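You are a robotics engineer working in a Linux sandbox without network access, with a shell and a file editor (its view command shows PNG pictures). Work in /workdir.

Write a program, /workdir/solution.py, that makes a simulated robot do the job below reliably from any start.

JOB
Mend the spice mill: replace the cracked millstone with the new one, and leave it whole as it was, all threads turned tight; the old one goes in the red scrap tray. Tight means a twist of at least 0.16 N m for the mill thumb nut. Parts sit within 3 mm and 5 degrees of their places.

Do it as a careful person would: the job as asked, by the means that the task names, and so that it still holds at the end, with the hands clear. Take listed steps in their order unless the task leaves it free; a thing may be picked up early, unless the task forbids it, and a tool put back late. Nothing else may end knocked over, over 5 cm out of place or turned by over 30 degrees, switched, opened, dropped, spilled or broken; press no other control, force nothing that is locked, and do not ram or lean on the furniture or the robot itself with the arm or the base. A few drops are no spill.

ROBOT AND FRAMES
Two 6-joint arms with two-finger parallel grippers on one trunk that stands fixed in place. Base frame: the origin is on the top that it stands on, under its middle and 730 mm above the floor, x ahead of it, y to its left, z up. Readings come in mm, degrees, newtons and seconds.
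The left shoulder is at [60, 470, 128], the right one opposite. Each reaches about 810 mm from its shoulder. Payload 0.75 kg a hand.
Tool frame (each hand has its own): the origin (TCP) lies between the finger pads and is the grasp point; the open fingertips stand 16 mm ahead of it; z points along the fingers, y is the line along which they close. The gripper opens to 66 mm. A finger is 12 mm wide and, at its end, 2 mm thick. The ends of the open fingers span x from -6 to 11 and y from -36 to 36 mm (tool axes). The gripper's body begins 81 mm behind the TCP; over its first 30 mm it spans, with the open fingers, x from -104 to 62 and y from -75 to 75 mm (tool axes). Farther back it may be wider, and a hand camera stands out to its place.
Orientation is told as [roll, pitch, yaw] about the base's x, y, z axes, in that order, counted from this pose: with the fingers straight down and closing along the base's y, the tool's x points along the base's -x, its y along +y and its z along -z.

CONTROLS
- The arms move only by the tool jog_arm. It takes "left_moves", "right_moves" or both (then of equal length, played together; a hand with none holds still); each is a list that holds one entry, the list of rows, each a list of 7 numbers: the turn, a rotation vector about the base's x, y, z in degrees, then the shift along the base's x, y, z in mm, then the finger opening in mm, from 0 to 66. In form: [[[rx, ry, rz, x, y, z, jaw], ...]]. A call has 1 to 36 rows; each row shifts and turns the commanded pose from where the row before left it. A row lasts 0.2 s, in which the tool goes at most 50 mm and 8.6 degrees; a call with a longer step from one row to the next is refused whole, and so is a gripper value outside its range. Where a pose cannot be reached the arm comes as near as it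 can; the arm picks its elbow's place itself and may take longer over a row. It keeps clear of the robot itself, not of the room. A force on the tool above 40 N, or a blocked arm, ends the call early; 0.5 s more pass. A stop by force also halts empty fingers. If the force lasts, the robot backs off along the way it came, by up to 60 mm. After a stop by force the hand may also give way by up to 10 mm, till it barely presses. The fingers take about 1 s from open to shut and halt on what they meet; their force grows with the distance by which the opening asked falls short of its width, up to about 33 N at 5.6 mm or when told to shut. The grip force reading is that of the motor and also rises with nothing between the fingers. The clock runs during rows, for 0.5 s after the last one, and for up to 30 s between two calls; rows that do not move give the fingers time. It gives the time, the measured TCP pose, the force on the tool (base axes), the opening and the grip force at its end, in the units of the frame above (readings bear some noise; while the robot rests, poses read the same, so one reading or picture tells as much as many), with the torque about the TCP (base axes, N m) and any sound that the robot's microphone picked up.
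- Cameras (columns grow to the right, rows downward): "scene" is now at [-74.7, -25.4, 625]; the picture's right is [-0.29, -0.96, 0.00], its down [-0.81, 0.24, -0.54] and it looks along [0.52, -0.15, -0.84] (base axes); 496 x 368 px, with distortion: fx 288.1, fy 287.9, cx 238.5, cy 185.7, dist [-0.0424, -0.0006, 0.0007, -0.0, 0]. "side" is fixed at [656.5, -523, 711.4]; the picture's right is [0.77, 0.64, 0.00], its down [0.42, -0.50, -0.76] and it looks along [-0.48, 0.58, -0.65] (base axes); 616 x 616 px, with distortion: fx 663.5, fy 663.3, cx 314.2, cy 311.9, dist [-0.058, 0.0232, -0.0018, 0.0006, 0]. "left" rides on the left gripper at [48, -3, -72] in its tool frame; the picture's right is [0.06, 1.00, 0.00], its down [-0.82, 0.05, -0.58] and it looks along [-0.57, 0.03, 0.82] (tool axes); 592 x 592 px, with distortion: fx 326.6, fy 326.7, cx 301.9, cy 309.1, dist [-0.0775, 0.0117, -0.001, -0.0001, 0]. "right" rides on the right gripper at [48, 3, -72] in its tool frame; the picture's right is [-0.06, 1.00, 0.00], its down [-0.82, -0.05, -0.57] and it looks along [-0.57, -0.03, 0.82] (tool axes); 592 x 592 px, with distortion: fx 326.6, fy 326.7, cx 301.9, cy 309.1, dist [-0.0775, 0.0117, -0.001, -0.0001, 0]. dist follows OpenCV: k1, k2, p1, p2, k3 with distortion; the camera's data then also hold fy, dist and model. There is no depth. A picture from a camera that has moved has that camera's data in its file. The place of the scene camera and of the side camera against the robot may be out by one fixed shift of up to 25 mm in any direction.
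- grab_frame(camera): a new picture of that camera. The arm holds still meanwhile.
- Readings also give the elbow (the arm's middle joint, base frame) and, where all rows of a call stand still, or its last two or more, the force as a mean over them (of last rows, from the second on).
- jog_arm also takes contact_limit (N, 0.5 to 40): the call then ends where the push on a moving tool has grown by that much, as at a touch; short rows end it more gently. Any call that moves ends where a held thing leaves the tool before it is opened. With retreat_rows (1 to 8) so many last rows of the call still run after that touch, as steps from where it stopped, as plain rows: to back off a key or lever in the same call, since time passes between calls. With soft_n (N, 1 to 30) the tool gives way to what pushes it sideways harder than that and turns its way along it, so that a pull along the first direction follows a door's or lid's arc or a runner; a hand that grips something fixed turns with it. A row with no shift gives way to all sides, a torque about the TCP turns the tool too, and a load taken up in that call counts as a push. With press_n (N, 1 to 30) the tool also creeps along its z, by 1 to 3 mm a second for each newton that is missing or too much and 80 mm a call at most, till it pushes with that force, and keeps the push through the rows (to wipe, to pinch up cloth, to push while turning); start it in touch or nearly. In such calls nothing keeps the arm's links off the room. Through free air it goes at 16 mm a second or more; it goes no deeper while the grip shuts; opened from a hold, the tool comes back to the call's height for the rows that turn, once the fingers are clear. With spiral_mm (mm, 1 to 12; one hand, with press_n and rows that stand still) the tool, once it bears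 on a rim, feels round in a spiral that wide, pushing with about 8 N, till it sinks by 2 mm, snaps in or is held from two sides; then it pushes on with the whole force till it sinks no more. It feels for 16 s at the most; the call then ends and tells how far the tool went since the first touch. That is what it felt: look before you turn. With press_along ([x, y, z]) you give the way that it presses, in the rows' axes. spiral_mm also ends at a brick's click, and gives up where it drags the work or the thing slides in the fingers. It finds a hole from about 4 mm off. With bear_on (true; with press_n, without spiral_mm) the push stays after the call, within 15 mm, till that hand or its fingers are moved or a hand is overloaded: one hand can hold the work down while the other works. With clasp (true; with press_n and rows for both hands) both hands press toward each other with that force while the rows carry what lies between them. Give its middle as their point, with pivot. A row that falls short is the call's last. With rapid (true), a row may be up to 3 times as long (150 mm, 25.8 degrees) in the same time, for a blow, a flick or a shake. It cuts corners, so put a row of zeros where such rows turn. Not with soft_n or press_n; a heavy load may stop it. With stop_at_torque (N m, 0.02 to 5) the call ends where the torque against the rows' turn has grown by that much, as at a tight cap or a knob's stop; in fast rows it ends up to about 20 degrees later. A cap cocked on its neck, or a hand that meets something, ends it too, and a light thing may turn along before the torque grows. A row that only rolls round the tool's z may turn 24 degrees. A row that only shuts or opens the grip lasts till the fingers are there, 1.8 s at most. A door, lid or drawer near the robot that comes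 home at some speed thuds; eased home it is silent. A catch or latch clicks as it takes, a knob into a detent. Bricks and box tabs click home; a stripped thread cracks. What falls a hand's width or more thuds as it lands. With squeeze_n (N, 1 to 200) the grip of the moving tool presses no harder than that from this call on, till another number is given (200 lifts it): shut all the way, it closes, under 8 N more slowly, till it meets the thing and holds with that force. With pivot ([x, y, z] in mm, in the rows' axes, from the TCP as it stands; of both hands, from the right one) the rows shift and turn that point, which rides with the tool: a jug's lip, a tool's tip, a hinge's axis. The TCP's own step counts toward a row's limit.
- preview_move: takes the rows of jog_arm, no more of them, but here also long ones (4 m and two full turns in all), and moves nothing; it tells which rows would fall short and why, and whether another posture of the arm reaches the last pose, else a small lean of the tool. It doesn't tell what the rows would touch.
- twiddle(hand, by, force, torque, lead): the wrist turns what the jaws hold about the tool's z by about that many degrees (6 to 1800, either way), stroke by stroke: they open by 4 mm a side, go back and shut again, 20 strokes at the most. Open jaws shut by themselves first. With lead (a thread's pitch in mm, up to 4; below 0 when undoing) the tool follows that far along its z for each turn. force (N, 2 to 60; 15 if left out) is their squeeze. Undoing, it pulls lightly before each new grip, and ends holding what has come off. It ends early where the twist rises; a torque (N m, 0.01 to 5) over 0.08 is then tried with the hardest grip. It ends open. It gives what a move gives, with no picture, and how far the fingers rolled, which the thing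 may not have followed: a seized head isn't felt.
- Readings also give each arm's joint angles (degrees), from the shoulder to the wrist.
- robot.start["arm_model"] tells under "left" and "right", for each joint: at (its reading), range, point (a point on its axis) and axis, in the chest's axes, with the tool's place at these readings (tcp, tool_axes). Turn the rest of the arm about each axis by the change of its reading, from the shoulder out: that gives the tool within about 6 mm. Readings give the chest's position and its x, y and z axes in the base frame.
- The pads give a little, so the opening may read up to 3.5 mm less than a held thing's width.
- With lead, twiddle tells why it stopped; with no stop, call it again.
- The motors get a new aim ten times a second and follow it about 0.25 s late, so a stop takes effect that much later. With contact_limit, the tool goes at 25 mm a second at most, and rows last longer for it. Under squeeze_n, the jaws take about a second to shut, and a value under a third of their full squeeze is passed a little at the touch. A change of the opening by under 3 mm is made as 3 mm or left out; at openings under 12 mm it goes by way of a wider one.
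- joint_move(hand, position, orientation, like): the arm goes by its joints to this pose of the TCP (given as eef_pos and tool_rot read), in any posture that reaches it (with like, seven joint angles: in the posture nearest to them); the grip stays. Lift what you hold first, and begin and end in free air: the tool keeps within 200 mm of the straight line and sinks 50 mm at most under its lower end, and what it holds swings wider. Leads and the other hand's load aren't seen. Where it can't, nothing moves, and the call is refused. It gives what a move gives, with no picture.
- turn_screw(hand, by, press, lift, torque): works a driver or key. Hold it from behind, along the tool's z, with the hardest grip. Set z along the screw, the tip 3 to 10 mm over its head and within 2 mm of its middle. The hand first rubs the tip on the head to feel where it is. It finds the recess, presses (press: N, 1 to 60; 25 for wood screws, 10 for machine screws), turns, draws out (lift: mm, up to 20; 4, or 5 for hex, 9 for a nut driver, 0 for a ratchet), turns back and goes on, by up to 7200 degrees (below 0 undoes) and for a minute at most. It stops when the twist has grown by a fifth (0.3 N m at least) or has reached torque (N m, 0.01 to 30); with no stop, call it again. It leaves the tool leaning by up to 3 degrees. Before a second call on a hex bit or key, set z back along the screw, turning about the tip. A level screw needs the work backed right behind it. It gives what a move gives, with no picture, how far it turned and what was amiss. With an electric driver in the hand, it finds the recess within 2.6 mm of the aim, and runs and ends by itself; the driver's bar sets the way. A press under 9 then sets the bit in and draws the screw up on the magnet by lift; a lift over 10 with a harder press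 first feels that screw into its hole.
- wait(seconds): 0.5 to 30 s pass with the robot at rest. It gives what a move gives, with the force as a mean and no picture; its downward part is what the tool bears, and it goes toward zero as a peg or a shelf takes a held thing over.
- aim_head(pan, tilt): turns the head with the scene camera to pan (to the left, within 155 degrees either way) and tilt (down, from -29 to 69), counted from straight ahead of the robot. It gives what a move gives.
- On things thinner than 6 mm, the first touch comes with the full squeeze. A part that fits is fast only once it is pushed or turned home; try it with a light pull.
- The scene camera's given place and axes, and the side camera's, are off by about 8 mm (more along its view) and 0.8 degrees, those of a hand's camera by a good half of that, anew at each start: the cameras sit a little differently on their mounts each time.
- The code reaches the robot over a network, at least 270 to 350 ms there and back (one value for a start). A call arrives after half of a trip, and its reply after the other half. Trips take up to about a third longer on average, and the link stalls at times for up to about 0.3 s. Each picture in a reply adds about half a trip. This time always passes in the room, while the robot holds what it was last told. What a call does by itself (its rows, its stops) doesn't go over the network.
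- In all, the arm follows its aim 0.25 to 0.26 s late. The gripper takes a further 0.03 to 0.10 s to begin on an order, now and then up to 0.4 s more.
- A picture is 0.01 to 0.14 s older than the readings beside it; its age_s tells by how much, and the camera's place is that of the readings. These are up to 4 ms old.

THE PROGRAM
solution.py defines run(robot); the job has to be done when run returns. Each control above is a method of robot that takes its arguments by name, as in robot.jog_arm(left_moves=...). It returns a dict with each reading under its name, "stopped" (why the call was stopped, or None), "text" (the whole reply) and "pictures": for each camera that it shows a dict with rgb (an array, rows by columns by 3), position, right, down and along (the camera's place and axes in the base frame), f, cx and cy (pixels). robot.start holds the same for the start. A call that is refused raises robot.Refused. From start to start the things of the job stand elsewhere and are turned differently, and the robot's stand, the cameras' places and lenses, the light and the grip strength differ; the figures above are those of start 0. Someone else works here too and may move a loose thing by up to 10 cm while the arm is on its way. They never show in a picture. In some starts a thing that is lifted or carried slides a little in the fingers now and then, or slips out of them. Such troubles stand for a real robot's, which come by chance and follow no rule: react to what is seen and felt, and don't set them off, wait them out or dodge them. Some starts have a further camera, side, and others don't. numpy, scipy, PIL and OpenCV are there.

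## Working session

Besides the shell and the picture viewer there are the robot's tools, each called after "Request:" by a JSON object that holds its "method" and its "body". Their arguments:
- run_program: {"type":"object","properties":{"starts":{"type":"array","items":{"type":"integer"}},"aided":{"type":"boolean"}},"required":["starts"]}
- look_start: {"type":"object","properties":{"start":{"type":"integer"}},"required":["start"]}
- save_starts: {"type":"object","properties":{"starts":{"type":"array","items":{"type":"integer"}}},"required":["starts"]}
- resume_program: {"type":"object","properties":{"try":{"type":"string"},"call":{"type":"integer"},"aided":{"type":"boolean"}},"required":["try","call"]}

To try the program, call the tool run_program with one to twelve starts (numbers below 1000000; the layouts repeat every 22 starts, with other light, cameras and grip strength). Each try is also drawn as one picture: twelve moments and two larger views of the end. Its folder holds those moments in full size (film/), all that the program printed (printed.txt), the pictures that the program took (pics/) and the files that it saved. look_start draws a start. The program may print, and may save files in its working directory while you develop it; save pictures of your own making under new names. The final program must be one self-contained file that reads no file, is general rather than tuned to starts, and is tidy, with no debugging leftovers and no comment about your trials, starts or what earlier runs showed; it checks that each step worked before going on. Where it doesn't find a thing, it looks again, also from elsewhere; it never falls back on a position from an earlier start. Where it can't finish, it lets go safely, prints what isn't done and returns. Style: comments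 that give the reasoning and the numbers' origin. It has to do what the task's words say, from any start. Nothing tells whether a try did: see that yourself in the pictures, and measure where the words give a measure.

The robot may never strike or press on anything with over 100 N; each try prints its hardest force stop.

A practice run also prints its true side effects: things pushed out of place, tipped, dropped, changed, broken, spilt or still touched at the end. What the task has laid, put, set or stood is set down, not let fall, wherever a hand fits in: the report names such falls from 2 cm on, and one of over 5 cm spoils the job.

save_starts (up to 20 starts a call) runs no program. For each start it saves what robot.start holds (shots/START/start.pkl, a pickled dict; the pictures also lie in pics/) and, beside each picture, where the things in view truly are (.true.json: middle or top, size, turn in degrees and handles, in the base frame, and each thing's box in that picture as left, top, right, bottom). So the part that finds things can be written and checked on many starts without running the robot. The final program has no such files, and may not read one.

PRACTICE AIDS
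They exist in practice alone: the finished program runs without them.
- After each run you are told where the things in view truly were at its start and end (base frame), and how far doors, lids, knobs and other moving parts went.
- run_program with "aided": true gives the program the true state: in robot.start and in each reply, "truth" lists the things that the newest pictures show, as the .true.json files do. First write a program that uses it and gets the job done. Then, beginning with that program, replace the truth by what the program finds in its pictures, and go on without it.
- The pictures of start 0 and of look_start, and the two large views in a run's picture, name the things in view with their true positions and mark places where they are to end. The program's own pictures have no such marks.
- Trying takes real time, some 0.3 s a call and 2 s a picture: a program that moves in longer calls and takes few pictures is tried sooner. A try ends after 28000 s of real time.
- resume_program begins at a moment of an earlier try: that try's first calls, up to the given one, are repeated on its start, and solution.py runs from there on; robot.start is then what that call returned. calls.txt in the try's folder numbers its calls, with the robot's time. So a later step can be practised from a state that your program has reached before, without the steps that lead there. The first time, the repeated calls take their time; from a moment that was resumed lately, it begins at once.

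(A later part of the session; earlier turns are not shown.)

```bash
cd /workdir; ls runs/029_start65 runs/029_start65/film; ls runs/029_start65/pics | wc -l; cat runs/029_start65/printed.txt
```

```text
runs/029_start65:
calls.txt
film
film.png
pics
printed.txt
solution.py

runs/029_start65/film:
00_0s.png
01_59s.png
02_136s.png
03_218s.png
04_333s.png
05_578s.png
06_715s.png
07_978s.png
08_1179s.png
09_1435s.png
10_1753s.png
11_1788s.png
272
Trouble: the mill hopper is not in the hand
Trouble: the mill crank lies awkwardly
Trouble: the mill crank lies awkwardly
Trouble: the nut has not taken the thread
Trouble: the nut has not taken the thread
Trouble: the hand is held back
Trouble: stopped in row 5 (left hand): the arm was blocked (hand on something outside); the commanded pose is now the measured one
Trouble: the hand is held back
Trouble: the arm does not reach there
Trouble: the hand is held back
Trouble: stopped in row 1 (left hand): the force on the tool passed its limit at 40 N (the readings are from after the stop); the commanded pose is now the measured one
Giving up.
Not done: turn the thumb nut tight; check the crank
```

View /workdir/runs/029_start65/film.png

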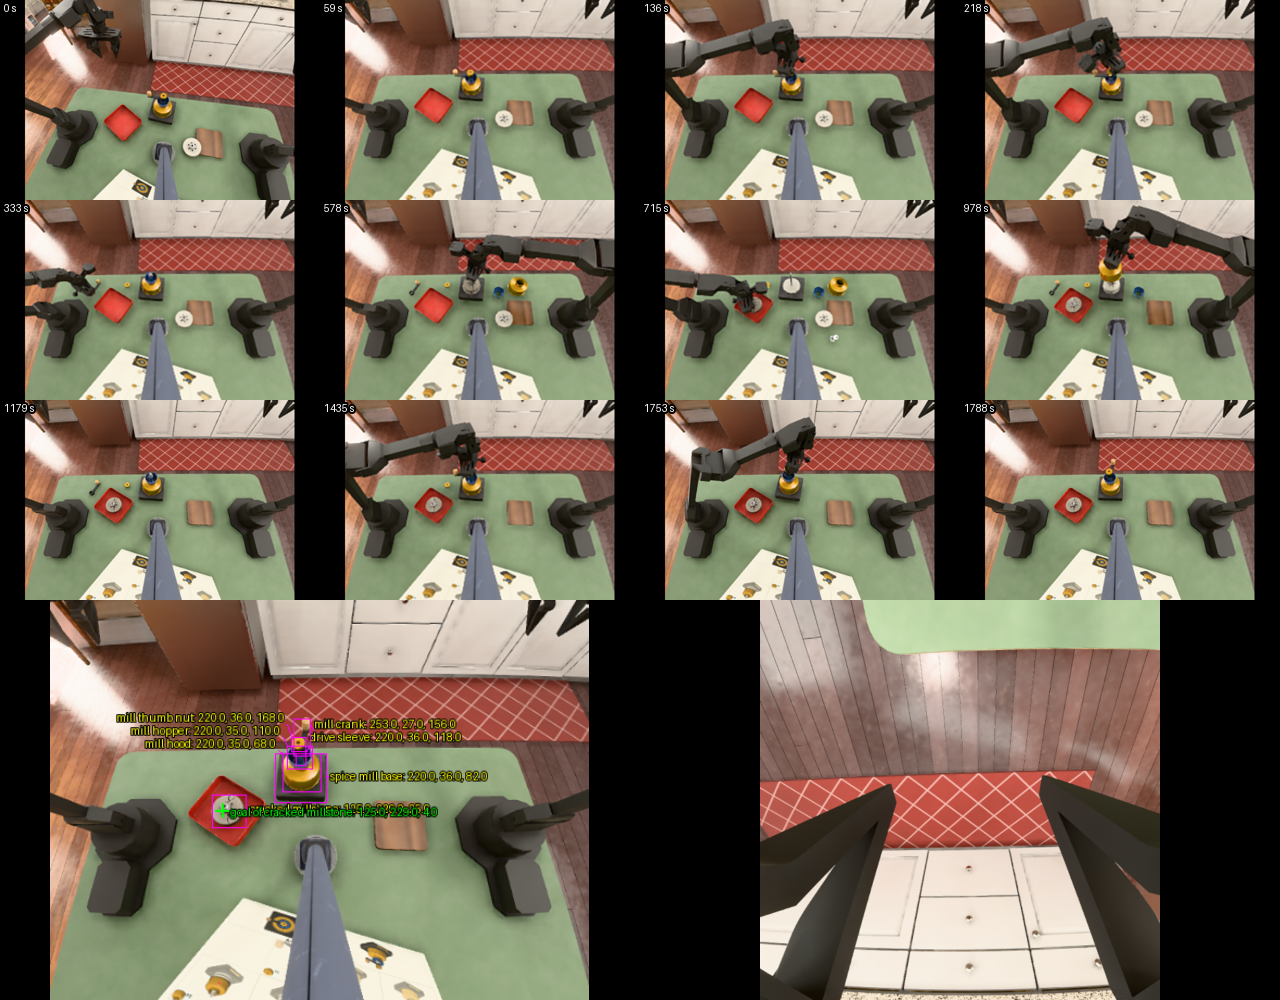

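```bash
cd /workdir; wc -l runs/029_start65/calls.txt; sed -n '760,1049p' runs/029_start65/calls.txt | cut -c1-210
```

```text
1049 runs/029_start65/calls.txt
760 1310.8 s jog_arm
761 1312.0 s jog_arm
762 1313.3 s jog_arm
763 1314.6 s jog_arm
764 1315.8 s jog_arm
765 1317.1 s jog_arm
766 1318.3 s jog_arm
767 1319.6 s jog_arm
768 1320.6 s jog_arm
769 1321.6 s jog_arm
770 1323.1 s jog_arm
771 1324.1 s jog_arm
772 1325.2 s jog_arm
773 1326.4 s jog_arm
774 1327.7 s jog_arm
775 1328.0 s grab_frame
776 1331.5 s jog_arm
777 1336.5 s jog_arm
778 1337.8 s jog_arm
779 1339.7 s jog_arm
780 1341.7 s jog_arm
781 1342.9 s jog_arm
782 1344.0 s jog_arm
783 1344.3 s grab_frame
784 1345.8 s jog_arm
785 1346.9 s jog_arm
786 1347.9 s jog_arm
787 1349.0 s jog_arm
788 1350.0 s jog_arm
789 1351.1 s jog_arm
790 1352.1 s jog_arm
791 1353.2 s jog_arm
792 1354.2 s jog_arm
793 1356.4 s jog_arm
794 1357.4 s jog_arm
795 1358.7 s jog_arm
796 1359.9 s jog_arm
797 1361.9 s jog_arm
798 1363.6 s jog_arm
799 1365.4 s jog_arm
800 1365.7 s grab_frame
801 1378.1 s jog_arm
802 1378.4 s grab_frame
803 1383.8 s jog_arm
804 1384.1 s grab_frame
805 1387.6 s jog_arm
806 1389.5 s jog_arm
807 1391.5 s jog_arm
808 1392.7 s jog_arm
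809 1393.8 s jog_arm
810 1394.1 s grab_frame
811 1395.9 s jog_arm
812 1397.2 s jog_arm
813 1398.2 s jog_arm
814 1399.3 s jog_arm
815 1400.7 s jog_arm
816 1401.7 s jog_arm
817 1402.8 s jog_arm
818 1404.0 s jog_arm
819 1405.2 s jog_arm
820 1405.6 s grab_frame
821 1409.7 s jog_arm
822 1415.2 s jog_arm
823 1417.0 s jog_arm
824 1419.3 s jog_arm
825 1420.3 s jog_arm
826 1421.4 s jog_arm
827 1421.8 s grab_frame
828 1426.0 s jog_arm
829 1427.3 s jog_arm
830 1428.3 s jog_arm
831 1429.3 s jog_arm
832 1430.4 s jog_arm
833 1431.5 s jog_arm
834 1432.5 s jog_arm
835 1433.5 s jog_arm
836 1434.6 s jog_arm
837 1435.6 s jog_arm
838 1436.7 s jog_arm
839 1437.7 s jog_arm
840 1438.8 s jog_arm
841 1439.8 s jog_arm
842 1440.2 s grab_frame
843 1442.5 s jog_arm
844 1443.5 s jog_arm
845 1445.4 s jog_arm
846 1446.5 s jog_arm
847 1447.7 s jog_arm
848 1448.9 s jog_arm
849 1451.0 s jog_arm
850 1458.5 s jog_arm
851 1458.8 s grab_frame
852 1459.3 s grab_frame
853 1463.3 s jog_arm
854 1465.1 s jog_arm
855 1465.5 s grab_frame
856 1467.8 s jog_arm
857 1469.6 s jog_arm
858 1471.7 s jog_arm
859 1472.9 s jog_arm
860 1473.9 s jog_arm
861 1474.3 s grab_frame
862 1476.1 s jog_arm
863 1477.3 s jog_arm
864 1478.4 s jog_arm
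865 1479.5 s jog_arm
866 1480.9 s jog_arm
867 1482.0 s jog_arm
868 1483.2 s jog_arm
869 1484.5 s jog_arm
870 1485.7 s jog_arm
871 1486.0 s grab_frame
872 1490.1 s jog_arm
873 1497.6 s jog_arm
874 1499.5 s jog_arm
875 1501.7 s jog_arm
876 1502.8 s jog_arm
877 1503.8 s jog_arm
878 1504.2 s grab_frame
879 1507.4 s jog_arm
880 1509.3 s jog_arm
881 1511.6 s jog_arm
882 1512.9 s jog_arm
883 1513.9 s jog_arm
884 1514.2 s grab_frame
885 1517.6 s jog_arm
886 1518.7 s jog_arm
887 1519.7 s jog_arm
888 1520.7 s jog_arm
889 1521.8 s jog_arm
890 1523.0 s jog_arm
891 1524.1 s jog_arm
892 1525.2 s jog_arm
893 1526.2 s jog_arm
894 1527.3 s jog_arm
895 1528.3 s jog_arm
896 1529.3 s jog_arm
897 1529.7 s grab_frame
898 1532.3 s jog_arm
899 1533.3 s jog_arm
900 1534.3 s jog_arm
901 1542.4 s jog_arm
902 1544.9 s jog_arm
903 1545.2 s grab_frame
904 1552.3 s jog_arm
905 1552.7 s grab_frame
906 1554.2 s jog_arm
907 1555.5 s jog_arm
908 1556.5 s jog_arm
909 1557.6 s jog_arm
910 1558.8 s jog_arm
911 1559.2 s grab_frame
912 1567.6 s jog_arm
913 1570.1 s jog_arm
914 1571.9 s jog_arm
915 1574.2 s jog_arm
916 1575.4 s jog_arm
917 1576.5 s jog_arm
918 1576.8 s grab_frame
919 1578.3 s jog_arm
920 1579.4 s jog_arm
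921 1580.5 s jog_arm
922 1581.5 s jog_arm
923 1582.5 s jog_arm
924 1583.6 s jog_arm
925 1584.7 s jog_arm
926 1585.7 s jog_arm
927 1586.8 s jog_arm
928 1587.8 s jog_arm
929 1589.9 s jog_arm
930 1591.0 s jog_arm
931 1592.2 s jog_arm
932 1593.4 s jog_arm
933 1595.3 s jog_arm
934 1597.8 s jog_arm
935 1598.1 s grab_frame
936 1605.1 s jog_arm
937 1605.4 s grab_frame
938 1608.1 s jog_arm
939 1610.0 s jog_arm
940 1612.0 s jog_arm
941 1613.3 s jog_arm
942 1614.3 s jog_arm
943 1614.7 s grab_frame
944 1616.6 s jog_arm
945 1617.9 s jog_arm
946 1618.9 s jog_arm
947 1620.0 s jog_arm
948 1621.4 s jog_arm
949 1622.5 s jog_arm
950 1623.7 s jog_arm
951 1625.0 s jog_arm
952 1626.2 s jog_arm
953 1626.5 s grab_frame
954 1630.6 s jog_arm
955 1638.1 s jog_arm
956 1640.0 s jog_arm
957 1642.2 s jog_arm
958 1643.3 s jog_arm
959 1644.3 s jog_arm
960 1644.7 s grab_frame
961 1648.8 s jog_arm
962 1650.7 s jog_arm
963 1653.0 s jog_arm
964 1654.0 s jog_arm
965 1655.2 s jog_arm
966 1655.5 s grab_frame
967 1659.4 s jog_arm
968 1660.5 s jog_arm
969 1661.6 s jog_arm
970 1662.6 s jog_arm
971 1663.7 s jog_arm
972 1664.7 s jog_arm
973 1665.8 s jog_arm
974 1666.8 s jog_arm
975 1667.8 s jog_arm
976 1668.8 s jog_arm
977 1669.9 s jog_arm
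978 1671.0 s jog_arm
979 1671.3 s grab_frame
980 1673.9 s jog_arm
981 1675.0 s jog_arm
982 1676.0 s jog_arm
983 1677.0 s jog_arm
984 1678.1 s jog_arm
985 1679.1 s jog_arm
986 1683.2 s jog_arm
987 1684.2 s jog_arm
988 1685.3 s jog_arm
989 1686.3 s jog_arm
990 1687.4 s jog_arm
991 1688.4 s jog_arm
992 1688.7 s grab_frame
993 1699.1 s jog_arm
994 1701.6 s jog_arm
995 1701.9 s grab_frame
996 1712.2 s jog_arm
997 1712.6 s grab_frame
998 1716.4 s jog_arm
999 1717.4 s jog_arm
1000 1718.7 s jog_arm
1001 1719.0 s grab_frame
1002 1722.6 s jog_arm
1003 1723.8 s jog_arm
1004 1725.1 s jog_arm
1005 1726.3 s jog_arm
1006 1727.6 s jog_arm
1007 1729.0 s jog_arm
1008 1730.4 s jog_arm
1009 1731.5 s jog_arm
1010 1731.8 s grab_frame
1011 1733.1 s jog_arm
1012 1734.2 s jog_arm
1013 1735.6 s jog_arm
1014 1736.9 s jog_arm
1015 1739.5 s jog_arm
1016 1739.9 s grab_frame
1017 1742.9 s jog_arm
1018 1744.0 s jog_arm
1019 1745.2 s jog_arm
1020 1745.6 s grab_frame
1021 1748.7 s jog_arm
1022 1749.9 s jog_arm
1023 1751.1 s jog_arm
1024 1752.5 s jog_arm
1025 1752.8 s grab_frame
1026 1754.1 s jog_arm
1027 1755.2 s jog_arm
1028 1756.2 s jog_arm
1029 1757.3 s jog_arm
1030 1757.7 s grab_frame
1031 1760.4 s jog_arm
1032 1761.5 s jog_arm
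1033 1762.5 s jog_arm
1034 1763.6 s joint_move
1035 1765.5 s jog_arm
1036 1765.8 s grab_frame
1037 1767.1 s jog_arm
1038 1768.3 s jog_arm
1039 1768.6 s grab_frame
1040 1772.1 s jog_arm
1041 1773.7 s jog_arm
1042 1774.7 s jog_arm
1043 1775.8 s jog_arm
1044 1776.8 s jog_arm
1045 1778.2 s jog_arm
1046 1779.3 s jog_arm
1047 1780.8 s jog_arm
1048 1783.0 s jog_arm
1049 1787.9 s jog_arm
```

```bash
cd /workdir; cat src/i_job.py
```

```text
# --------------------------------------------------------------------------
# The job.
# --------------------------------------------------------------------------

PITCH = 1.25           # of the spindle's thread
THREAD_START = 160.6   # the height of the nut's underside at which it comes free: six turns up
PATIENCE = 3600.0      # seconds after which trouble ends the job: two and a half times what its moves need
TIGHT = 0.25           # N m above the free twist: half as much again as asked, a little less than as found


class Job(Recovery):

    def __init__(self, robot):
        super().__init__(robot)
        self.left = []   # the steps that are still to do
        # A picture that shows nothing of use can also upset the sums.
        self.mishaps = Trouble, robot.Refused, ValueError, IndexError, cv2.error

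    # ---- Taking the mill apart ----

    def note_crank(self):
        """The way the crank points tells that of the six-sided keys under it as well."""
        self.use(self.nearest())
        for roll in (0, 65, -65):
            view = self.overlook(roll, 160)
            if self.see_mill(view, 3, [self.crank]) and self.see_on_mill(view, self.crank, range(0, 360, 10)):
                self.crank_yaw = yaw_of(self.crank.on_mill)
                for part in (self.old_stone, self.sleeve):
                    part.on_mill = upright(part.seat * UP, self.crank_yaw)
                return
        raise Trouble('the crank is not in view')

    def take(self, part, *places):
        """Get a part into the hand from wherever it is, in a way that suits these places."""
        hand = self.hand
        if hand.load is part:
            return
        if part not in self.fitted:
            self.find_on_table(part)
            lean = self.lean(part, part.at[:3, 3], *places)
            side = self.handy(part, lean, 20)
            if side is None:
                part.lost = part.awkward = True
                raise Trouble(f'the {part.name} lies awkwardly')
            self.pick_up(part, lambda at: self.grasp(part, at, lean, side), self.hover(part))
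            return
        dbg('TAKE OFF', part.name, self.lean(part, *places))
        if part is self.nut:
            self.undo_nut()
        else:
            self.grasp_on_mill(part, self.lean(part, *places), self.sides(part)[0])
        self.fitted.remove(part)
        hand.loosen(1.5)
        hand.rise(SPINDLE_TOP + 8 - (hand.at @ hand.grip)[2, 3], hand.grip[:3, 3])
        self.see_load()

    def set_aside(self, part):
        if part.hand:
            return
        # The nut and the crank need fingers that point straight down, which only the nearer arm can do.
        free = part in self.fitted and part not in (self.nut, self.crank) and not self.hand.load
        hand, place = self.free_spot(part, self.hands if free else [self.hand])
        self.use(hand)
        place = part.shape.laid(place + self.shift, 0, bearing(place - hand.arm.shoulder))[:3, 3]
        self.take(part, place)
        self.bring(raised(self.held_as(place), 16))
        self.set_down(place)

    def see_tray(self, view, within):
        fit = view.find(TRAY, self.tray, (within, within, 5, 2, 2, 10), within, (0, -15, 15, -30, 30), tries=5)
        dbg(' tray', fit.at[:3, 3], gap_between(self.tray, fit.at), fit.support, fit.count, tru('red scrap tray'))
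        # A held stone leaves some 30 of the tray's 200 edge points in sight.
        if fit.support > 0.7 and fit.count > 15:
            self.tray = flat(fit.at)
        return fit.support > 0.7 or fit.count <= 15

    def find_tray(self):
        """Look at the tray from above; if it has been moved, search wider and from other sides."""
        if not self.hand.load:
            self.hand.jaw = OPEN
        for within, roll in ((30, 0), (120, 0), (120, 70), (120, -70)):
            view, before = self.look_at(self.tray[:3, 3] + 15 * UP, 160, roll), self.tray
            if self.see_tray(self.see_load() if self.hand.load else view, within) and self.tray is not before:
                return
        raise Trouble('the tray is not in view')

    def place_in_tray(self):
        """The tray's middle, or at the end of the arm's reach its near end.
        The stone has 34 mm to spare each way along the tray and 24 mm across."""
        back = carry(inverse(self.tray), self.hand.arm.shoulder * [1, 1, 0])
        return carry(self.tray, np.clip(back * max(0, 1 - 680 / length(back)), (-22, -12, 0), (22, 12, 0)))

    def scrap(self, part):
        self.use(self.nearest(self.tray[:3, 3]))
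        self.find_tray()
        aim = self.place_in_tray()
        self.take(part, aim)
        self.bring(raised(self.held_as(aim), 50))
        if not self.see_tray(self.see_load(), 10) or length(self.place_in_tray() - aim) > 12:
            raise Trouble('the tray has moved')
        self.see_tray(self.set_down(aim, TRAY_FLOOR), 20)
        dbg(' IN TRAY', (inverse(self.tray) @ part.at)[:3, 3], tilt_of(part.at))
        if (abs((inverse(self.tray) @ part.at)[:2, 3]) > (40, 30)).any() or tilt_of(part.at) > 8:
            raise Trouble(f'the {part.name} does not lie flat in the tray')

    # ---- Putting it together ----

    def carrier(self, part):
        """The loose part into or onto which this one has to fit."""
        return {self.sleeve: self.new_stone, self.hopper: self.hood, self.crank: self.sleeve}.get(part)

    def seat_for(self, part):
        """The held part's pose over its seat, at the height zero."""
        mill, yaw, place, carrier = self.hand.mill, self.crank_yaw, np.zeros(3), self.carrier(part)
        if carrier and part.period:
            yaw += wrap(yaw_of(carrier.on_mill) - yaw, 60)
        if part in (self.hopper, self.crank):
            # The carrier's top cannot be farther from the spindle's axis than its play allows.
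            place = carry(carrier.on_mill, carrier.shape.height * UP) * [1, 1, 0]
            place /= max(1, length(place) / (1.5 if part is self.crank else 3))
        return self.held_as(carry(mill, place), yaw + yaw_of(mill), part.period, -ROLL * (part is self.nut))

    def wiggle(self, part, sizes):
        """Pressing lightly, feel about for the way in; True once the part sinks.  The arm
        is so soft that the part starts to slide only once the circle is some mm wide."""
        hand = self.hand
        mouth, start = hand.grip[:3, 3], (hand.at @ hand.grip)[2, 3]
        angles = np.arange(1, 17) * np.pi / 4
        self.press()
        for size in sizes:
            sway = np.sin(angles / 2) * (min(2 * size, 8) if part.period else 0)
            radius = np.r_[0.5, np.ones(13), 0.5, 0] * size
            circle = np.column_stack([radius * np.cos(angles), radius * np.sin(angles), np.zeros((16, 3)), sway])
            hand.shove(circle, mouth)
            dbg(' wiggle', size, gap_between(hand.goal, hand.at, mouth), fz(hand), (hand.at @ hand.grip)[2, 3] - start)
            if (hand.at @ hand.grip)[2, 3] < start - 0.9:
                return True
        return False

    def insert(self, part, at):
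        """Lower the held part onto the mill; True if it has reached its seat.  The brittle
        hopper sits loosely, so it is only brought level with its seat and not pressed onto it."""
        hand, brittle = self.hand, part is self.hopper
        seat, guided = THREAD_START if part is self.nut else part.seat, part.tight[0] - 5
        for _ in range(8):
            if not self.lower(at, (*part.tight, seat), seat + (1 if brittle else -7), guided) and not brittle:
                raise Trouble(f'the {part.name} did not touch down')
            self.see_mill(self.see_load(), 2)
            now = inverse(hand.mill) @ hand.at @ hand.grip
            dbg(' held up at', now[:3, 3], np.degrees(now[:2, 2]), 'to seat', gap_between(self.seat_for(part), hand.at @ hand.grip), tru(part.name))
            if now[2, 3] < seat + (1.3 if part is self.nut else 5.5 if brittle else 3):
                part.on_mill = now
                return True
            if not self.wiggle(part, (1.5, 3) if now[2, 3] < guided or brittle else (1.5, 3, 4.5, 6)):
                return False
            hand.goal, at = hand.at, flat(hand.at @ hand.grip)
        return False

    def put_on(self, part):
        dbg('PUT ON', part.name)
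        hand = self.hand
        hover = max(SPINDLE_TOP + 5, part.tight[0] + 13)
        if part.shape in (STONE, HOOD):
            # These hide most of the mill, so it is first looked at from 85 mm round the waist.
            at = raised(self.seat_for(part), CLEAR + 8)
            swing = np.degrees(85 / length((at[:3, 3] - hand.arm.shoulder)[:2]))
            self.travel(nudged(at, np.r_[0, 0, 0, swing * UP], hand.arm.shoulder) @ inverse(hand.grip))
            self.seek_mill(self.see_load(), 3)
        for attempt in range(8):
            self.bring(raised(self.seat_for(part), hover))
            view = self.see_load()
            self.seek_mill(view, 2)
            if part in (self.hopper, self.crank):
                self.see_on_mill(view, self.carrier(part))
            # A large correction turns joints back, which upsets the hand; then it comes in anew.
            at = self.seat_for(part)
            change = gap_between(hand.goal, raised(at, hover) @ inverse(hand.grip), WRIST)
            dbg(' change', change)
            if length(change[:2]) > 5 + 2 * attempt:
                continue
            # From the third try on, the aim goes round the measured place.
            if self.insert(part, pose(0.22 * (attempt > 1) * attempt * heading(137 * attempt)) @ at):
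                return
            hand.rise(hover + 3 - (hand.at @ hand.grip)[2, 3], hand.grip[:3, 3])
        raise Trouble(f'the {part.name} does not go on')

    def seated(self, part):
        """Whether the part was last seen in its place.  The loose crank droops by 6 degrees."""
        off, tilt = part.on_mill[:3, 3] - part.seat * UP, tilt_of(part.on_mill)
        swing = wrap(yaw_of(part.on_mill) - self.crank_yaw)
        dbg(' SEATED?', part.name, part in self.fitted, off, tilt, wrap(swing, part.period or 1))
        return (part in self.fitted and abs(off[2]) < 2.5 and length(off[:2]) < 3.5
                and (tilt < 9 and abs(swing) < 5 if part is self.crank else tilt < 4))

    def seen_seated(self, part):
        """Look afresh whether a part sits in its place; looks from the sides settle a doubt."""
        for roll in (0, 65, -65):
            view = self.overlook(roll, 160)
            if self.see_mill(view) and self.see_on_mill(view, part) and self.seated(part):
                return True
        return False

    def refit(self, part):
        self.use(self.nearest() if part is self.crank else part.hand or self.nearest(part.at[:3, 3]))
        hand = self.hand
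        if self.seated(part):
            return
        self.take(part)
        self.put_on(part)
        if part is not self.hopper:
            self.ease_off()
        for _ in range(2 if part.period else 0):
            # Back to the way it pointed at first; the nut will drag it 2 degrees clockwise.
            lacking = wrap(self.crank_yaw + 1.5 - yaw_of(inverse(hand.mill) @ hand.at @ hand.grip), part.period)
            if abs(lacking) > 1.2:
                hand.shove([[0, 0, 0, 0, 0, lacking]], hand.grip[:3, 3])
        part.on_mill = upright(part.seat * UP, yaw_of(inverse(hand.mill) @ hand.at @ hand.grip))
        self.fitted.append(part)
        self.let_go()
        hand.loosen(1.5)
        self.overlook()
        self.check_on_mill(part)
        if not (self.seated(part) or self.seen_seated(part)):
            raise Trouble(f'the {part.name} does not sit in its place')

    # ---- The nut ----

    def regrip(self, roll, squeeze, height):
        """Open, wind the last joint to 'roll', come back onto the axis, and close again."""
        hand, nut = self.hand, self.nut
        self.open()
        hand.roll(roll - hand.aim[5])
        nut.on_mill = pose(height * UP)
        self.check_on_mill(nut)
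        goal = hand.goal = hand.arm.stance(carry(hand.mill, (height + nut.hold) * UP), self.pad(nut), 0, roll)
        dbg(' regrip', gap_between(goal, hand.at, PAD), nut.on_mill[:3, 3], height)
        for tolerance in (1.1, 1.1, 1.3, 1.8, 2.2, 2.6):
            if length(gap_between(hand.at, goal, PAD)[:3] * [1, 1, 0.5]) > tolerance:
                hand.step(goal, PAD, reverse=True)
                dbg('  centre', gap_between(goal, hand.at, PAD))
        self.close(nut, hand.mill @ nut.on_mill, squeeze)

    def undo_nut(self):
        """Ends with the nut free in the hand.  The last stroke spans the thread's end,
        so that the fingers never open round a nut that merely lies on the spindle."""
        hand, nut = self.hand, self.nut
        self.grasp_on_mill(nut, 0, -150)
        height = nut.on_mill[2, 3] if nut.on_mill[2, 3] > nut.seat + 1.5 else nut.seat
        hand.roll(-40, pace=4)   # it is tight over the first 30 degrees
        dbg(' break', hand.twist, hand.width, fz(hand), tru(nut.name))
        hand.roll(-250)
        height += PITCH * 290 / 360
        for _ in range(14):
            if height > THREAD_START + 0.2:
                hand.rise(6, PAD)
                dbg(' pull', fz(hand))
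                if hand.force[2] > -9:   # a nut that is still on its thread pulls at the whole mill
                    return
                hand.shove([[0, 0, -6, 0, 0, 0]])
            sweep = ROLL if height > THREAD_START - 1 else 145
            # A light grip lets the nut climb, and does not drag the mill about.
            self.regrip(sweep, 15, min(height, THREAD_START))
            if nut.on_mill[2, 3] < height - 2:
                height = nut.on_mill[2, 3]
            hand.roll(-2 * sweep)
            height += PITCH * 2 * sweep / 360
            dbg(' stroke', hand.twist, fz(hand), tru(nut.name))
        raise Trouble('the nut does not come off')

    def start_nut(self):
        """Ends with the nut in the hand and on the thread; gives its height."""
        hand, nut = self.hand, self.nut
        if nut in self.fitted and nut.on_mill[2, 3] < THREAD_START - 1:
            self.grasp_on_mill(nut, 0, 150)
            return nut.on_mill[2, 3] - 0.7
        self.take(nut)
        self.put_on(nut)
        self.press()   # without a push it rides up off the thread's start
        hand.roll(ROLL - hand.aim[5], pace=12)
        self.see_mill(self.see_load(), 2)
        now = inverse(hand.mill) @ hand.at @ hand.grip
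        dbg(' started', hand.twist, fz(hand), now[:3, 3], tilt_of(now), tru(nut.name))
        if now[2, 3] > THREAD_START + 0.4 or tilt_of(now) > 5:
            # A cocked nut would fall when let go.  It is turned back, set down and taken squarely anew.
            hand.roll(-2 * ROLL)
            nut.lost = nut.awkward = True
            raise Trouble('the nut has not taken the thread')
        self.fitted.append(nut)
        height = THREAD_START - PITCH * 2 * ROLL / 360
        self.regrip(-150, 15, height)
        return height

    def do_up_nut(self):
        self.use(self.nearest())
        hand, nut = self.hand, self.nut
        height = self.start_nut()
        # Whole strokes down to a turn above the seat.  The count of turns is the
        # finer measure; the pictures tell whether the nut has followed them.
        for _ in range(12):
            left = (height - nut.seat) / PITCH * 360 - 360
            if left < 60:
                break
            hand.shove([[0, 0, -1, 0, 0, 0]])
            hand.roll(min(300, left))
            height -= PITCH * min(300, left) / 360
            dbg(' stroke', hand.twist, fz(hand), (hand.at @ hand.grip)[2, 3], tru(nut.name))
            self.regrip(-150, 15, height)
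            height = max(height, nut.on_mill[2, 3] - 1.2)
        else:
            raise Trouble('the nut does not take the thread')
        hand.set_jaw(0, squeeze_n=200)
        twist = self.tighten()
        hand.roll(-2)
        self.let_go()
        self.overlook()
        self.check_on_mill(nut)
        dbg(' NUT', nut.on_mill[:3, 3], tilt_of(nut.on_mill))
        if nut.on_mill[2, 3] > nut.seat + 2.5:
            raise Trouble('the nut is tight but not down')
        print(f'The thumb nut is tightened to {twist:.2f} N m.')

    def tighten(self):
        """Turn on in small steps until the twist has grown by enough, and give that twist.
        It grows by 0.01 N m a degree, so a step of 18 degrees cannot overdo it."""
        hand, twists, strained = self.hand, [], 0
        for _ in range(90):
            # The roll joint's own friction reads as up to 0.07 N m.
            free = np.clip(np.median(twists[:5]), -0.03, 0.09) if twists else 0.0
            load = twists[-1] - free if twists else 0.0
            strained += load > 0.8 * TIGHT
            if load > TIGHT or strained > 6:
                return load
            if hand.aim[5] > ROLL - 18:
                self.regrip(-150, 200, self.nut.seat)
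            hand.roll(18 if load < 0.05 else 3, pace=6)
            twists.append(-hand.twist)
            dbg(' tighten', hand.joints[5], hand.aim[5] - hand.joints[5], hand.twist, hand.width, fz(hand), tru(self.nut.name))
        raise Trouble('the nut does not come tight')

    # ---- From start to end ----

    def still_holds(self):
        """Whether the part is still in the fingers; the spindle between them reads under 11 mm."""
        try:
            return self.hand.width > 11 and bool(self.see_load())
        except Trouble:
            return False

    def get_clear(self):
        """After trouble: note a part that has slipped out, and bring the hand into free air."""
        hand = self.hand
        part = hand.load
        if part and part not in self.fitted and not self.still_holds():
            self.lose(part, hand.at @ hand.grip)
            hand.load = None
        if part in self.fitted:
            hand.load = None
        if hand.hang < hand.sag(hand.at) - 5:
            hand.shove([[0, 0, hand.sag(hand.at) - hand.hang - 2, 0, 0, 0]])
        try:
            if hand.load:
                at = hand.at @ hand.grip
                on_spindle = length((at - hand.mill)[:2, 3]) < 20
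                hand.rise(max(15, (SPINDLE_TOP + 8 - at[2, 3]) * on_spindle), hand.grip[:3, 3])
            else:
                hand.set_jaw(OPEN)
                hand.rise(20, PAD)
        except OutOfReach:
            hand.go(hand.haven, pace=15)

    def persist(self, step, *arguments):
        """Do a step; after trouble get clear, and try again from how things then stand."""
        for attempt in range(8):
            try:
                if attempt and self.hand:
                    self.get_clear()
                for part in self.parts:
                    if part.lost:
                        self.retrieve(part)
                return step(*arguments)
            except self.mishaps as trouble:
                print(f'Trouble: {trouble}')
                dbg('TROUBLE', trouble, '' if isinstance(trouble, Trouble) else __import__('traceback').format_exc()[-900:])
                if attempt == 7 or max(hand.reply['clock'] for hand in self.hands) > PATIENCE:
                    raise

    def work(self, *steps):
        """Work off some steps: each a description, a method and what that takes."""
        self.left = list(steps)
        while self.left:
            result = self.persist(*self.left[0][1:])
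            del self.left[0]
        return result

    def mend(self):
        def taking_off(*parts):
            return [(f'take off the {part.name}', self.set_aside, part) for part in parts]

        def fitting(*parts):
            return [*((f'fit the {part.name}', self.refit, part) for part in parts),
                    ('turn the thumb nut tight', self.do_up_nut), ('check the crank', self.seen_seated, self.crank)]

        if self.work(('find the mill, the tray and the new millstone', self.find_things),
                     ('note the way the crank points', self.note_crank),
                     *taking_off(self.nut, self.crank, self.hopper, self.hood, self.sleeve),
                     ('put the cracked millstone in the scrap tray', self.scrap, self.old_stone),
                     *fitting(self.new_stone, self.sleeve, self.hood, self.hopper, self.crank)):
            return
        # The nut has dragged the crank too far round as it came tight, so both are fitted anew.
        self.nut.hand = None
        if not self.work(*taking_off(self.nut), *fitting(self.crank)):
            self.left = [('set the crank as it was',)]

    def withdraw(self, hastily):
        """Take the hands away.  A part that is still held is first stood on the table."""
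        if hastily and self.hand:
            self.get_clear()
        if self.hand and self.hand.load:
            self.set_down_anyhow(self.free_spot(self.hand.load, [self.hand])[1] + self.shift)
        for hand in self.hands:
            self.rest(hand)


def run(robot):
    job = Job(robot)
    try:
        job.mend()
    except job.mishaps:
        print('Giving up.')
    for attempt in range(3):
        try:
            job.withdraw(hastily=bool(job.left or attempt))
            break
        except job.mishaps as trouble:
            print(f'Trouble: {trouble}')
    else:
        job.left.append(('take the hands away',))
    print('Not done: ' + '; '.join(step[0] for step in job.left) if job.left else 'The mill is mended.')
```

```bash
cd /workdir; cat src/e_hand.py
```

```text
# --------------------------------------------------------------------------
# Arms.  The joints truly stand some degrees off their readings, so each hand
# learns these offsets, and its camera's seat, from its own pictures.
# --------------------------------------------------------------------------

BERTH = 155.0          # from the axis of the robot's post: the gripper's body stands out by 108 mm
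WRIST = (0, 0, -200)   # in the tool frame


def gap_between(start, end, point=(0, 0, 0)):
    """Shift of a point that rides with the pose, and the turn, from start to end."""
    return np.r_[carry(end, point) - carry(start, point), turn_vector(end[:3, :3] @ start[:3, :3].T)]


def eased(rows):
    """Shares of a move that starts and ends softly and at its fastest would take so many rows."""
    count = int(1.6 * rows) + 1
    return (1 - np.cos(np.pi * np.arange(1, count + 1) / count)) / 2


def post_at(height):
    """Where the post's axis is at this height."""
    return POST_AXIS[:, 2] * height / POST_AXIS[2, 2]


class Arm:
    """One arm's kinematics, from the robot's own model."""

    MOVING = [0, 1, 3, 4, 5, 6]   # waist, shoulder, elbow, forearm, wrist, roll

    def __init__(self, start, side):
        model = start['arm_model'][side]
        chest = pose(start['chest position'], squared(np.transpose(start['chest axes'])))
        zero, points, axes = (np.array(model[key], float)[self.MOVING] for key in ('at', 'point', 'axis'))
        # The left arm is the right one's mirror image; here both count their turns alike.
        self.sense = np.where([1, 0, 0, 1, 0, 1], np.sign(axes[0, 2]), 1)
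        self.zero, self.range = zero * self.sense, np.array(model['range'], float)[self.MOVING]
        self.points = carry(chest, points)
        self.axes = axes @ chest[:3, :3].T * (self.sense / length(axes))[:, None]
        self.tool = chest @ pose(model['tcp'], squared(np.transpose(model['tool_axes'])))
        self.shoulder = self.points[1]

    def forward(self, joints, point=(0, 0, 0)):
        """The tool's pose, and how a point of the tool moves with each joint."""
        at, points, axes = np.eye(4), [], []
        for place, axis, angle in zip(self.points, self.axes, joints - self.zero):
            points.append(carry(at, place))
            axes.append(at[:3, :3] @ axis)
            rotation = turn(axis * angle)
            at = at @ pose(place - rotation @ place, rotation)
        at = at @ self.tool
        return at, np.vstack([np.radians(np.cross(axes, carry(at, point) - points)).T, np.transpose(axes)])

    def solve(self, goal, joints):
        for _ in range(25):
            at, slopes = self.forward(joints)
            step = np.linalg.solve(slopes.T @ slopes + 1e-4 * np.eye(6), slopes.T @ gap_between(at, goal))
            joints = joints + step / max(1.0, abs(step).max() / 25)
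            if abs(step).max() < 1e-3:
                break
        return joints

    def posture(self, goal):
        """The elbow-up posture for a pose with the fingers more or less down."""
        waist = bearing(carry(goal, WRIST) - self.shoulder)
        joints = self.solve(goal, np.array([waist, 15, 70, 0, 95, wrap(waist - bearing(-goal[:3, 0]))]))
        return np.r_[joints[:5], wrap(joints[5])]

    def stretch(self, goal):
        """From the shoulder to the wrist; the arm is straight at 605 mm."""
        return length(carry(goal, WRIST) - self.shoulder)

    def reaches(self, goal):
        """Whether a pose leaves each joint 10 degrees from its stops, the wrist bent, and the robot's body clear."""
        joints, gripper = self.posture(goal), carry(goal, np.vstack([GRIPPER, Fingers(OPEN).hull()]))
        return (self.stretch(goal) < 588 and abs(gap_between(self.forward(joints)[0], goal)).max() < 0.5
                and POST.gaps(gripper).min() > 0 and FOOT.gaps(gripper - self.shoulder * [1, 1, 0]).min() > 3
                and joints[4] > 15 and (abs(joints - self.range.mean(1)) < np.ptp(self.range, axis=1) / 2 - 10).all())

    def above(self, goal, height):
        """The pose raised, and changed as far as that needs: drawn in at the end of the
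        arm's reach, and with the fingers tipped outwards where the wrist nears its stop."""
        at, outwards = raised(goal, height), bearing(goal[:3, 3] - self.shoulder)
        for _ in range(20 if height else 0):
            if self.stretch(at) > max(580, self.stretch(goal)):
                at = pose(-10 * heading(outwards)) @ at
            elif self.posture(at)[4] > 120:
                at = nudged(at, np.r_[0, 0, 0, -4 * heading(outwards + 90)], at[:3, 3])
        return at

    def stance(self, place, point, lean=0.0, roll=0.0):
        """The pose that brings a point of the tool to a place, with the fingers
        down but leaning away from the shoulder, and the last joint at 'roll'."""
        outwards = bearing(place - self.shoulder)
        rotation = turn(-lean * heading(outwards + 90)) @ turn((outwards - roll) * UP) @ FINGERS_DOWN
        return pose(place - rotation @ point, rotation)

    def lean_for(self, places, point):
        """The least lean that keeps the elbow bent, and the wrist off its stop at 126 degrees, at all these places."""
        for lean in range(0, 45, 5):
            goals = [self.stance(place, point, lean) for place in places]
            if all(self.stretch(goal) < 575 and self.posture(goal)[4] < 116 for goal in goals):
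                return lean
        return 45


class Hand:
    """An arm with its gripper and camera.  Poses are true ones, as far as known.

    A Kalman filter holds six joint offsets, the camera's shift and turn on its
    mount, and the mill's x, y and yaw, the one landmark that every look shares."""

    # Twice the spread that the task states: degrees for the joints, then mm and degrees.
    DOUBT = np.array([1.0, 1.2, 1.2, 2.5, 3.0, 2.5, 6, 6, 6, 0.5, 0.5, 0.5, 40, 40, 20])
    # A joint that reverses stands still for about 1.4 times this much of its command.
    SLACK = np.array([0.2, 0.9, 0.6, 0, 0.5, 0])

    def __init__(self, robot, side):
        self.robot, self.side, self.arm = robot, side, Arm(robot.start, side)
        self.state, self.spread = np.zeros(15), np.diag(self.DOUBT ** 2)
        self.joints = self.arm.zero
        self.note(robot.start)
        self.aim = self.seen_from = self.joints
        self.mount = inverse(self.arm.forward(self.joints)[0]) @ View(robot.start['pictures'][side]).at
        self.goal = self.at            # where the last move was to end
        self.haven = self.at           # where the last one through free air did end
        self.jaw = OPEN                # the opening asked for
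        self.load = None               # the part that is held
        self.grip = None               # its pose in the tool frame
        self.handle = None             # its point between the pads
        self.held_width = None         # the opening with which it is held
        self.trained = False           # whether the offsets have been learnt
        self.scene_shift = np.zeros(3) # from the scene camera's places to this hand's
        self.course = np.zeros(6)      # the way each joint last ran
        self.adrift = True             # whether the command is only roughly known

    def note(self, reply):
        self.reply = reply
        rotation = Rotation.from_euler('xyz', reply[self.side + '_tool_rot'], degrees=True).as_matrix()
        self.joints = self.arm.solve(pose(reply[self.side + '_eef_pos'], rotation @ FINGERS_DOWN),
                                     np.array(reply[self.side + '_joint angles'])[Arm.MOVING] * self.arm.sense)
        self.width = reply[self.side + '_width']
        self.force = np.array(reply[self.side + '_wrist_force'])
        self.twist = float(np.dot(reply[self.side + '_wrist_torque'], (rotation @ FINGERS_DOWN)[:, 2]))
        return reply

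    def tool_for(self, state):
        return self.arm.forward(self.joints + state[:6])[0]

    def camera_for(self, state):
        return self.tool_for(state) @ nudged(self.mount, state[6:12], self.mount[:3, 3])

    @staticmethod
    def mill_for(state):
        return upright([*state[12:14], 0], state[14])

    @property
    def at(self):
        return self.tool_for(self.state)

    @property
    def mill(self):
        return self.mill_for(self.state)

    def expect_mill(self, at):
        """Forget where the mill stood and start again from this guess."""
        self.state[12:] = *at[:2, 3], yaw_of(at)
        self.spread[12:, :] = self.spread[:, 12:] = 0
        self.spread[12:, 12:] = np.diag(self.DOUBT[12:] ** 2)

    def loosen(self, by):
        """The mill may have been nudged by about this many mm and half as many degrees."""
        self.spread[12:, 12:] += np.diag(np.square([by, by, by / 2]))

    def look(self):
        view = View(self.robot.grab_frame(camera=self.side)['pictures'][self.side])
        # The joints creep on a little after a move; the picture's pose is the newer reading.
        self.joints = self.arm.solve(view.at @ inverse(self.mount), self.joints)
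        view.at = self.camera_for(self.state)
        view.blinds = [(Fingers(self.width + (2 if self.load else 0)), self.at)]
        return view

    def learn(self, view, shape, fit, expected, floor):
        """Update the filter with a fit whose pose should be expected(state).
        'floor' is the error of the fit that its spread does not show."""
        # The offsets change with posture: about 0.1 degree for each 10 of travel.
        travel = min(length((self.joints - self.seen_from)[:5]), 30)
        self.spread[:6, :6] += np.eye(6) * (0.02 + 0.006 * travel) ** 2
        self.seen_from = self.joints
        seen, middle = inverse(view.at) @ fit.at, shape.height / 2 * UP

        def misfit(state):
            return gap_between(self.camera_for(state) @ seen, expected(state), middle)

        state = self.state
        for _ in range(3):
            miss = misfit(state)
            slopes = np.column_stack([(misfit(state + 0.01 * step) - miss) / 0.01 for step in np.eye(15)])
            gain = self.spread @ slopes.T @ np.linalg.inv(
                slopes @ self.spread @ slopes.T + fit.spread + np.diag(np.square(floor)))
            state = self.state - gain @ (miss + slopes @ (self.state - state))
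        self.state, self.spread = state, (np.eye(15) - gain @ slopes) @ self.spread
        camera = self.camera_for(state)
        view.blinds = [(blind, camera @ inverse(view.at) @ at) for blind, at in view.blinds]
        view.at, fit.at = camera, camera @ seen

    def reset_aim(self):
        """Rows only tell steps; a move by joints gives the command a known value."""
        joints, self.adrift = self.joints, False
        try:
            self.note(self.robot.joint_move(hand=self.side, position=self.reply[self.side + '_eef_pos'],
                                            orientation=self.reply[self.side + '_tool_rot'],
                                            like=self.reply[self.side + '_joint angles']))
            self.aim = joints
        except self.robot.Refused:
            self.adrift = True   # close to the robot's body it finds no way; the estimate has to do

    def play(self, aims, **options):
        """Command these postures, one a row, with the present opening."""
        poses, lag = [self.arm.forward(self.aim)[0]], self.aim - self.joints
        for aim in aims:
            step = aim - self.aim
            self.course = np.where(abs(step) > 0.03, np.sign(step), self.course)
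            # A row may go 50 mm and 8.6 degrees, or 24 degrees if it only rolls.
            gap = gap_between(poses[-1], self.arm.forward(aim)[0])
            count = int(max(length(gap[:3]) / 47, length(gap[3:]) / (8.2 if step[:5].any() else 23))) + 1
            poses += [self.arm.forward(self.aim + step * (k + 1) / count)[0] for k in range(count)]
            self.aim = aim
        rows = [[*np.roll(gap_between(a, b), 3).tolist(), float(self.jaw)] for a, b in zip(poses, poses[1:])]
        for first in range(0, len(rows), 36):
            self.note(self.robot.jog_arm(**{self.side + '_moves': [rows[first:first + 36]]}, **options))
            if self.reply['stopped']:
                self.aim = self.joints   # a stop sets the command to the measured pose
                raise Trouble(self.reply['stopped'])
            if self.load and self.width < self.held_width - 2.5:
                raise Trouble(f'the {self.load.name} has slipped')
            if 'out of reach' in self.reply['text']:
                # The robot has changed the command to one that it can reach.
                self.aim, self.adrift = self.joints + lag, True
                raise OutOfReach('the arm does not reach there')

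    def sag(self, at):
        """The hand hangs 11 mm below its command at a reach of 470 mm, and that
        grows with the square of the reach."""
        return length((at[:3, 3] - self.arm.shoulder)[:2]) ** 2 / 20000

    def go(self, goal, pace=35.0):
        """A move through free air, eased at both ends, of at most 'pace' mm a row.
        Where the robot bends the way to keep clear of itself, the move goes on from there."""
        self.goal = goal
        for _ in range(3):
            if self.adrift:
                self.reset_aim()
            with contextlib.suppress(OutOfReach):
                self.play(self.way_to(raised(goal, self.sag(goal)), pace))
                self.haven = goal
                return
            dbg(' SHORT', gap_between(self.at, goal))
        if length((self.at - goal)[:3, 3]) > 30:
            raise OutOfReach('the arm does not reach there')
        self.reset_aim()

    def way_to(self, goal, pace):
        """Postures along a straight line, which bends where it would pass close to the post or the shoulder."""
        first, last = self.aim + self.state[:6], self.arm.posture(goal)
        start = self.arm.forward(first)[0]
        sweep = max(length(gap_between(start, goal)[3:]), abs(last[5] - last[0] - first[5] + first[0]))
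        ends, aims = np.array([start[:3, 3], goal[:3, 3]]), []
        for share in eased(max(length(ends[1] - ends[0]) / pace, sweep / 7.5)):
            place = ends[0] + share * (ends[1] - ends[0])
            for middle, berth in ((post_at(place[2] + 100), BERTH), (self.arm.shoulder, 230)):
                away = (place - middle) * [1, 1, 0]
                place = place + away * max(0, min(berth, *length((ends - middle)[:, :2])) / length(away) - 1)
            # The turn is blended by joints, so that the roll never passes its stop.
            joints = first + share * (last - first)
            aims.append(self.arm.solve(pose(place, self.arm.forward(joints)[0][:3, :3]), joints) - self.state[:6])
        return aims

    def roll(self, angle, pace=22.0, **options):
        """Turn the last joint alone; above zero is clockwise as seen from above."""
        self.play([self.aim + [0, 0, 0, 0, 0, share * angle] for share in eased(abs(angle) / pace)], **options)

    def step(self, goal, point=(0, 0, 0), gain=0.5, reverse=False):
        """One fine step, which also makes up a share of the last one's error.  The
        joints stick and slip by about 0.6 mm, so a gain near 1 would set them swinging.
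        Turning a heavy joint back upsets the hand by a millimetre or two, so it keeps
        on the way it last ran unless the move itself leads back or it is far off."""
        at, slopes = self.arm.forward(self.joints + self.state[:6], point)
        onward = gap_between(self.goal, goal, point)
        lacking, leading = (np.linalg.solve(slopes, gap) * self.course
                            for gap in (gap_between(at, goal, point), onward))
        turning = lacking < -self.SLACK * np.where(reverse | (leading < -0.02), 0.4, 1.2)
        bound = np.where(turning, -self.course, self.course) * self.SLACK
        wanted = onward + gain * gap_between(at, self.goal, point)
        weights = 1 / np.array([0.25, 0.25, 0.5, 0.3, 0.3, 0.3])
        change = lsq_linear(slopes * weights[:, None], wanted * weights,
                            (np.where(bound > 0, 0, -8), np.where(bound < 0, 0, 8))).x
        rows, self.goal = int(length(slopes[:3] @ change) / 4) + 1, goal
        self.play([self.aim + bound * turning + change * (row + 1) / rows for row in range(rows)])

    def descend(self, goal, point, along=UP):
        """Bring the open fingers down in fine steps.  They may touch just short of
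        the goal, and leaning ones, which are less well placed, a little sooner."""
        height, free = gap_between(goal, self.goal, point)[:3] @ along, min(self.force[2], 3)
        for left in (*np.linspace(height, 5, int(max(height - 1, 5) / 5.5) + 1)[1:], 2.5, 0):
            self.step(pose(left * along) @ goal, point)
            if gap_between(self.goal, self.at, point)[2] > 7 and self.force[2] < free + 4:
                self.step(self.goal, point)   # without a push, it may only be a joint that has turned back
            behind = gap_between(self.goal, self.at, point)[2]
            if behind > 7 or (behind > 0.3 and self.force[2] > free + 8):
                self.shove([[0, 0, 1.5 + behind, 0, 0, 0]])
                if left + behind > 5 + 8 * length(along[:2]):
                    raise Trouble('the fingers have met something')
                return

    def rise(self, height, point=(0, 0, 0)):
        """Straight up: short steps while the joints reverse, then longer ones.  Their
        slack lets the hand lag by 8 mm; the heaviest part pulls with 8 N, the mill with 15."""
        start, risen = self.at, 0.0
        self.goal = start
        for stride in (3, 3, 4, 5, 7, *[11] * int(height / 10)):
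            if risen < height:
                risen = min(height, risen + stride)
                self.step(raised(start, risen), point, reverse=True)
                dbg(' rise', risen, gap_between(self.goal, self.at, point), fz(self))
                if self.goal[2, 3] - self.at[2, 3] > (5 if self.force[2] < -13 else 18):
                    raise Trouble('the hand is held back')

    def shove(self, changes, point=(0, 0, 0)):
        """Move the command alone, by each of these changes from where it is now."""
        command, aims = self.arm.forward(self.aim + self.state[:6])[0], [self.aim + self.state[:6]]
        for change in np.array(changes, float):
            aims.append(self.arm.solve(nudged(command, change, carry(command, point)), aims[-1]))
        self.play(np.array(aims[1:]) - self.state[:6])

    @property
    def hang(self):
        """How far the hand is below its command."""
        return self.arm.forward(self.aim)[0][2, 3] - self.arm.forward(self.joints)[0][2, 3]

    def aside(self, goal, share):
        """The pose drawn back towards the shoulder and round the waist."""
        outwards = bearing(goal[:3, 3] - self.arm.shoulder)
        return pose(share * (0.8 * heading(outwards + 90) - heading(outwards))) @ goal

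    def gets_to(self, goal):
        """Whether the arm reaches a pose, and also the start of the way down to it."""
        return self.arm.reaches(goal) and self.arm.reaches(self.aside(raised(goal, 70), 14))

    def set_jaw(self, opening, **options):
        self.jaw = float(np.clip(opening, 0, OPEN))
        self.play([self.aim], **options)
```

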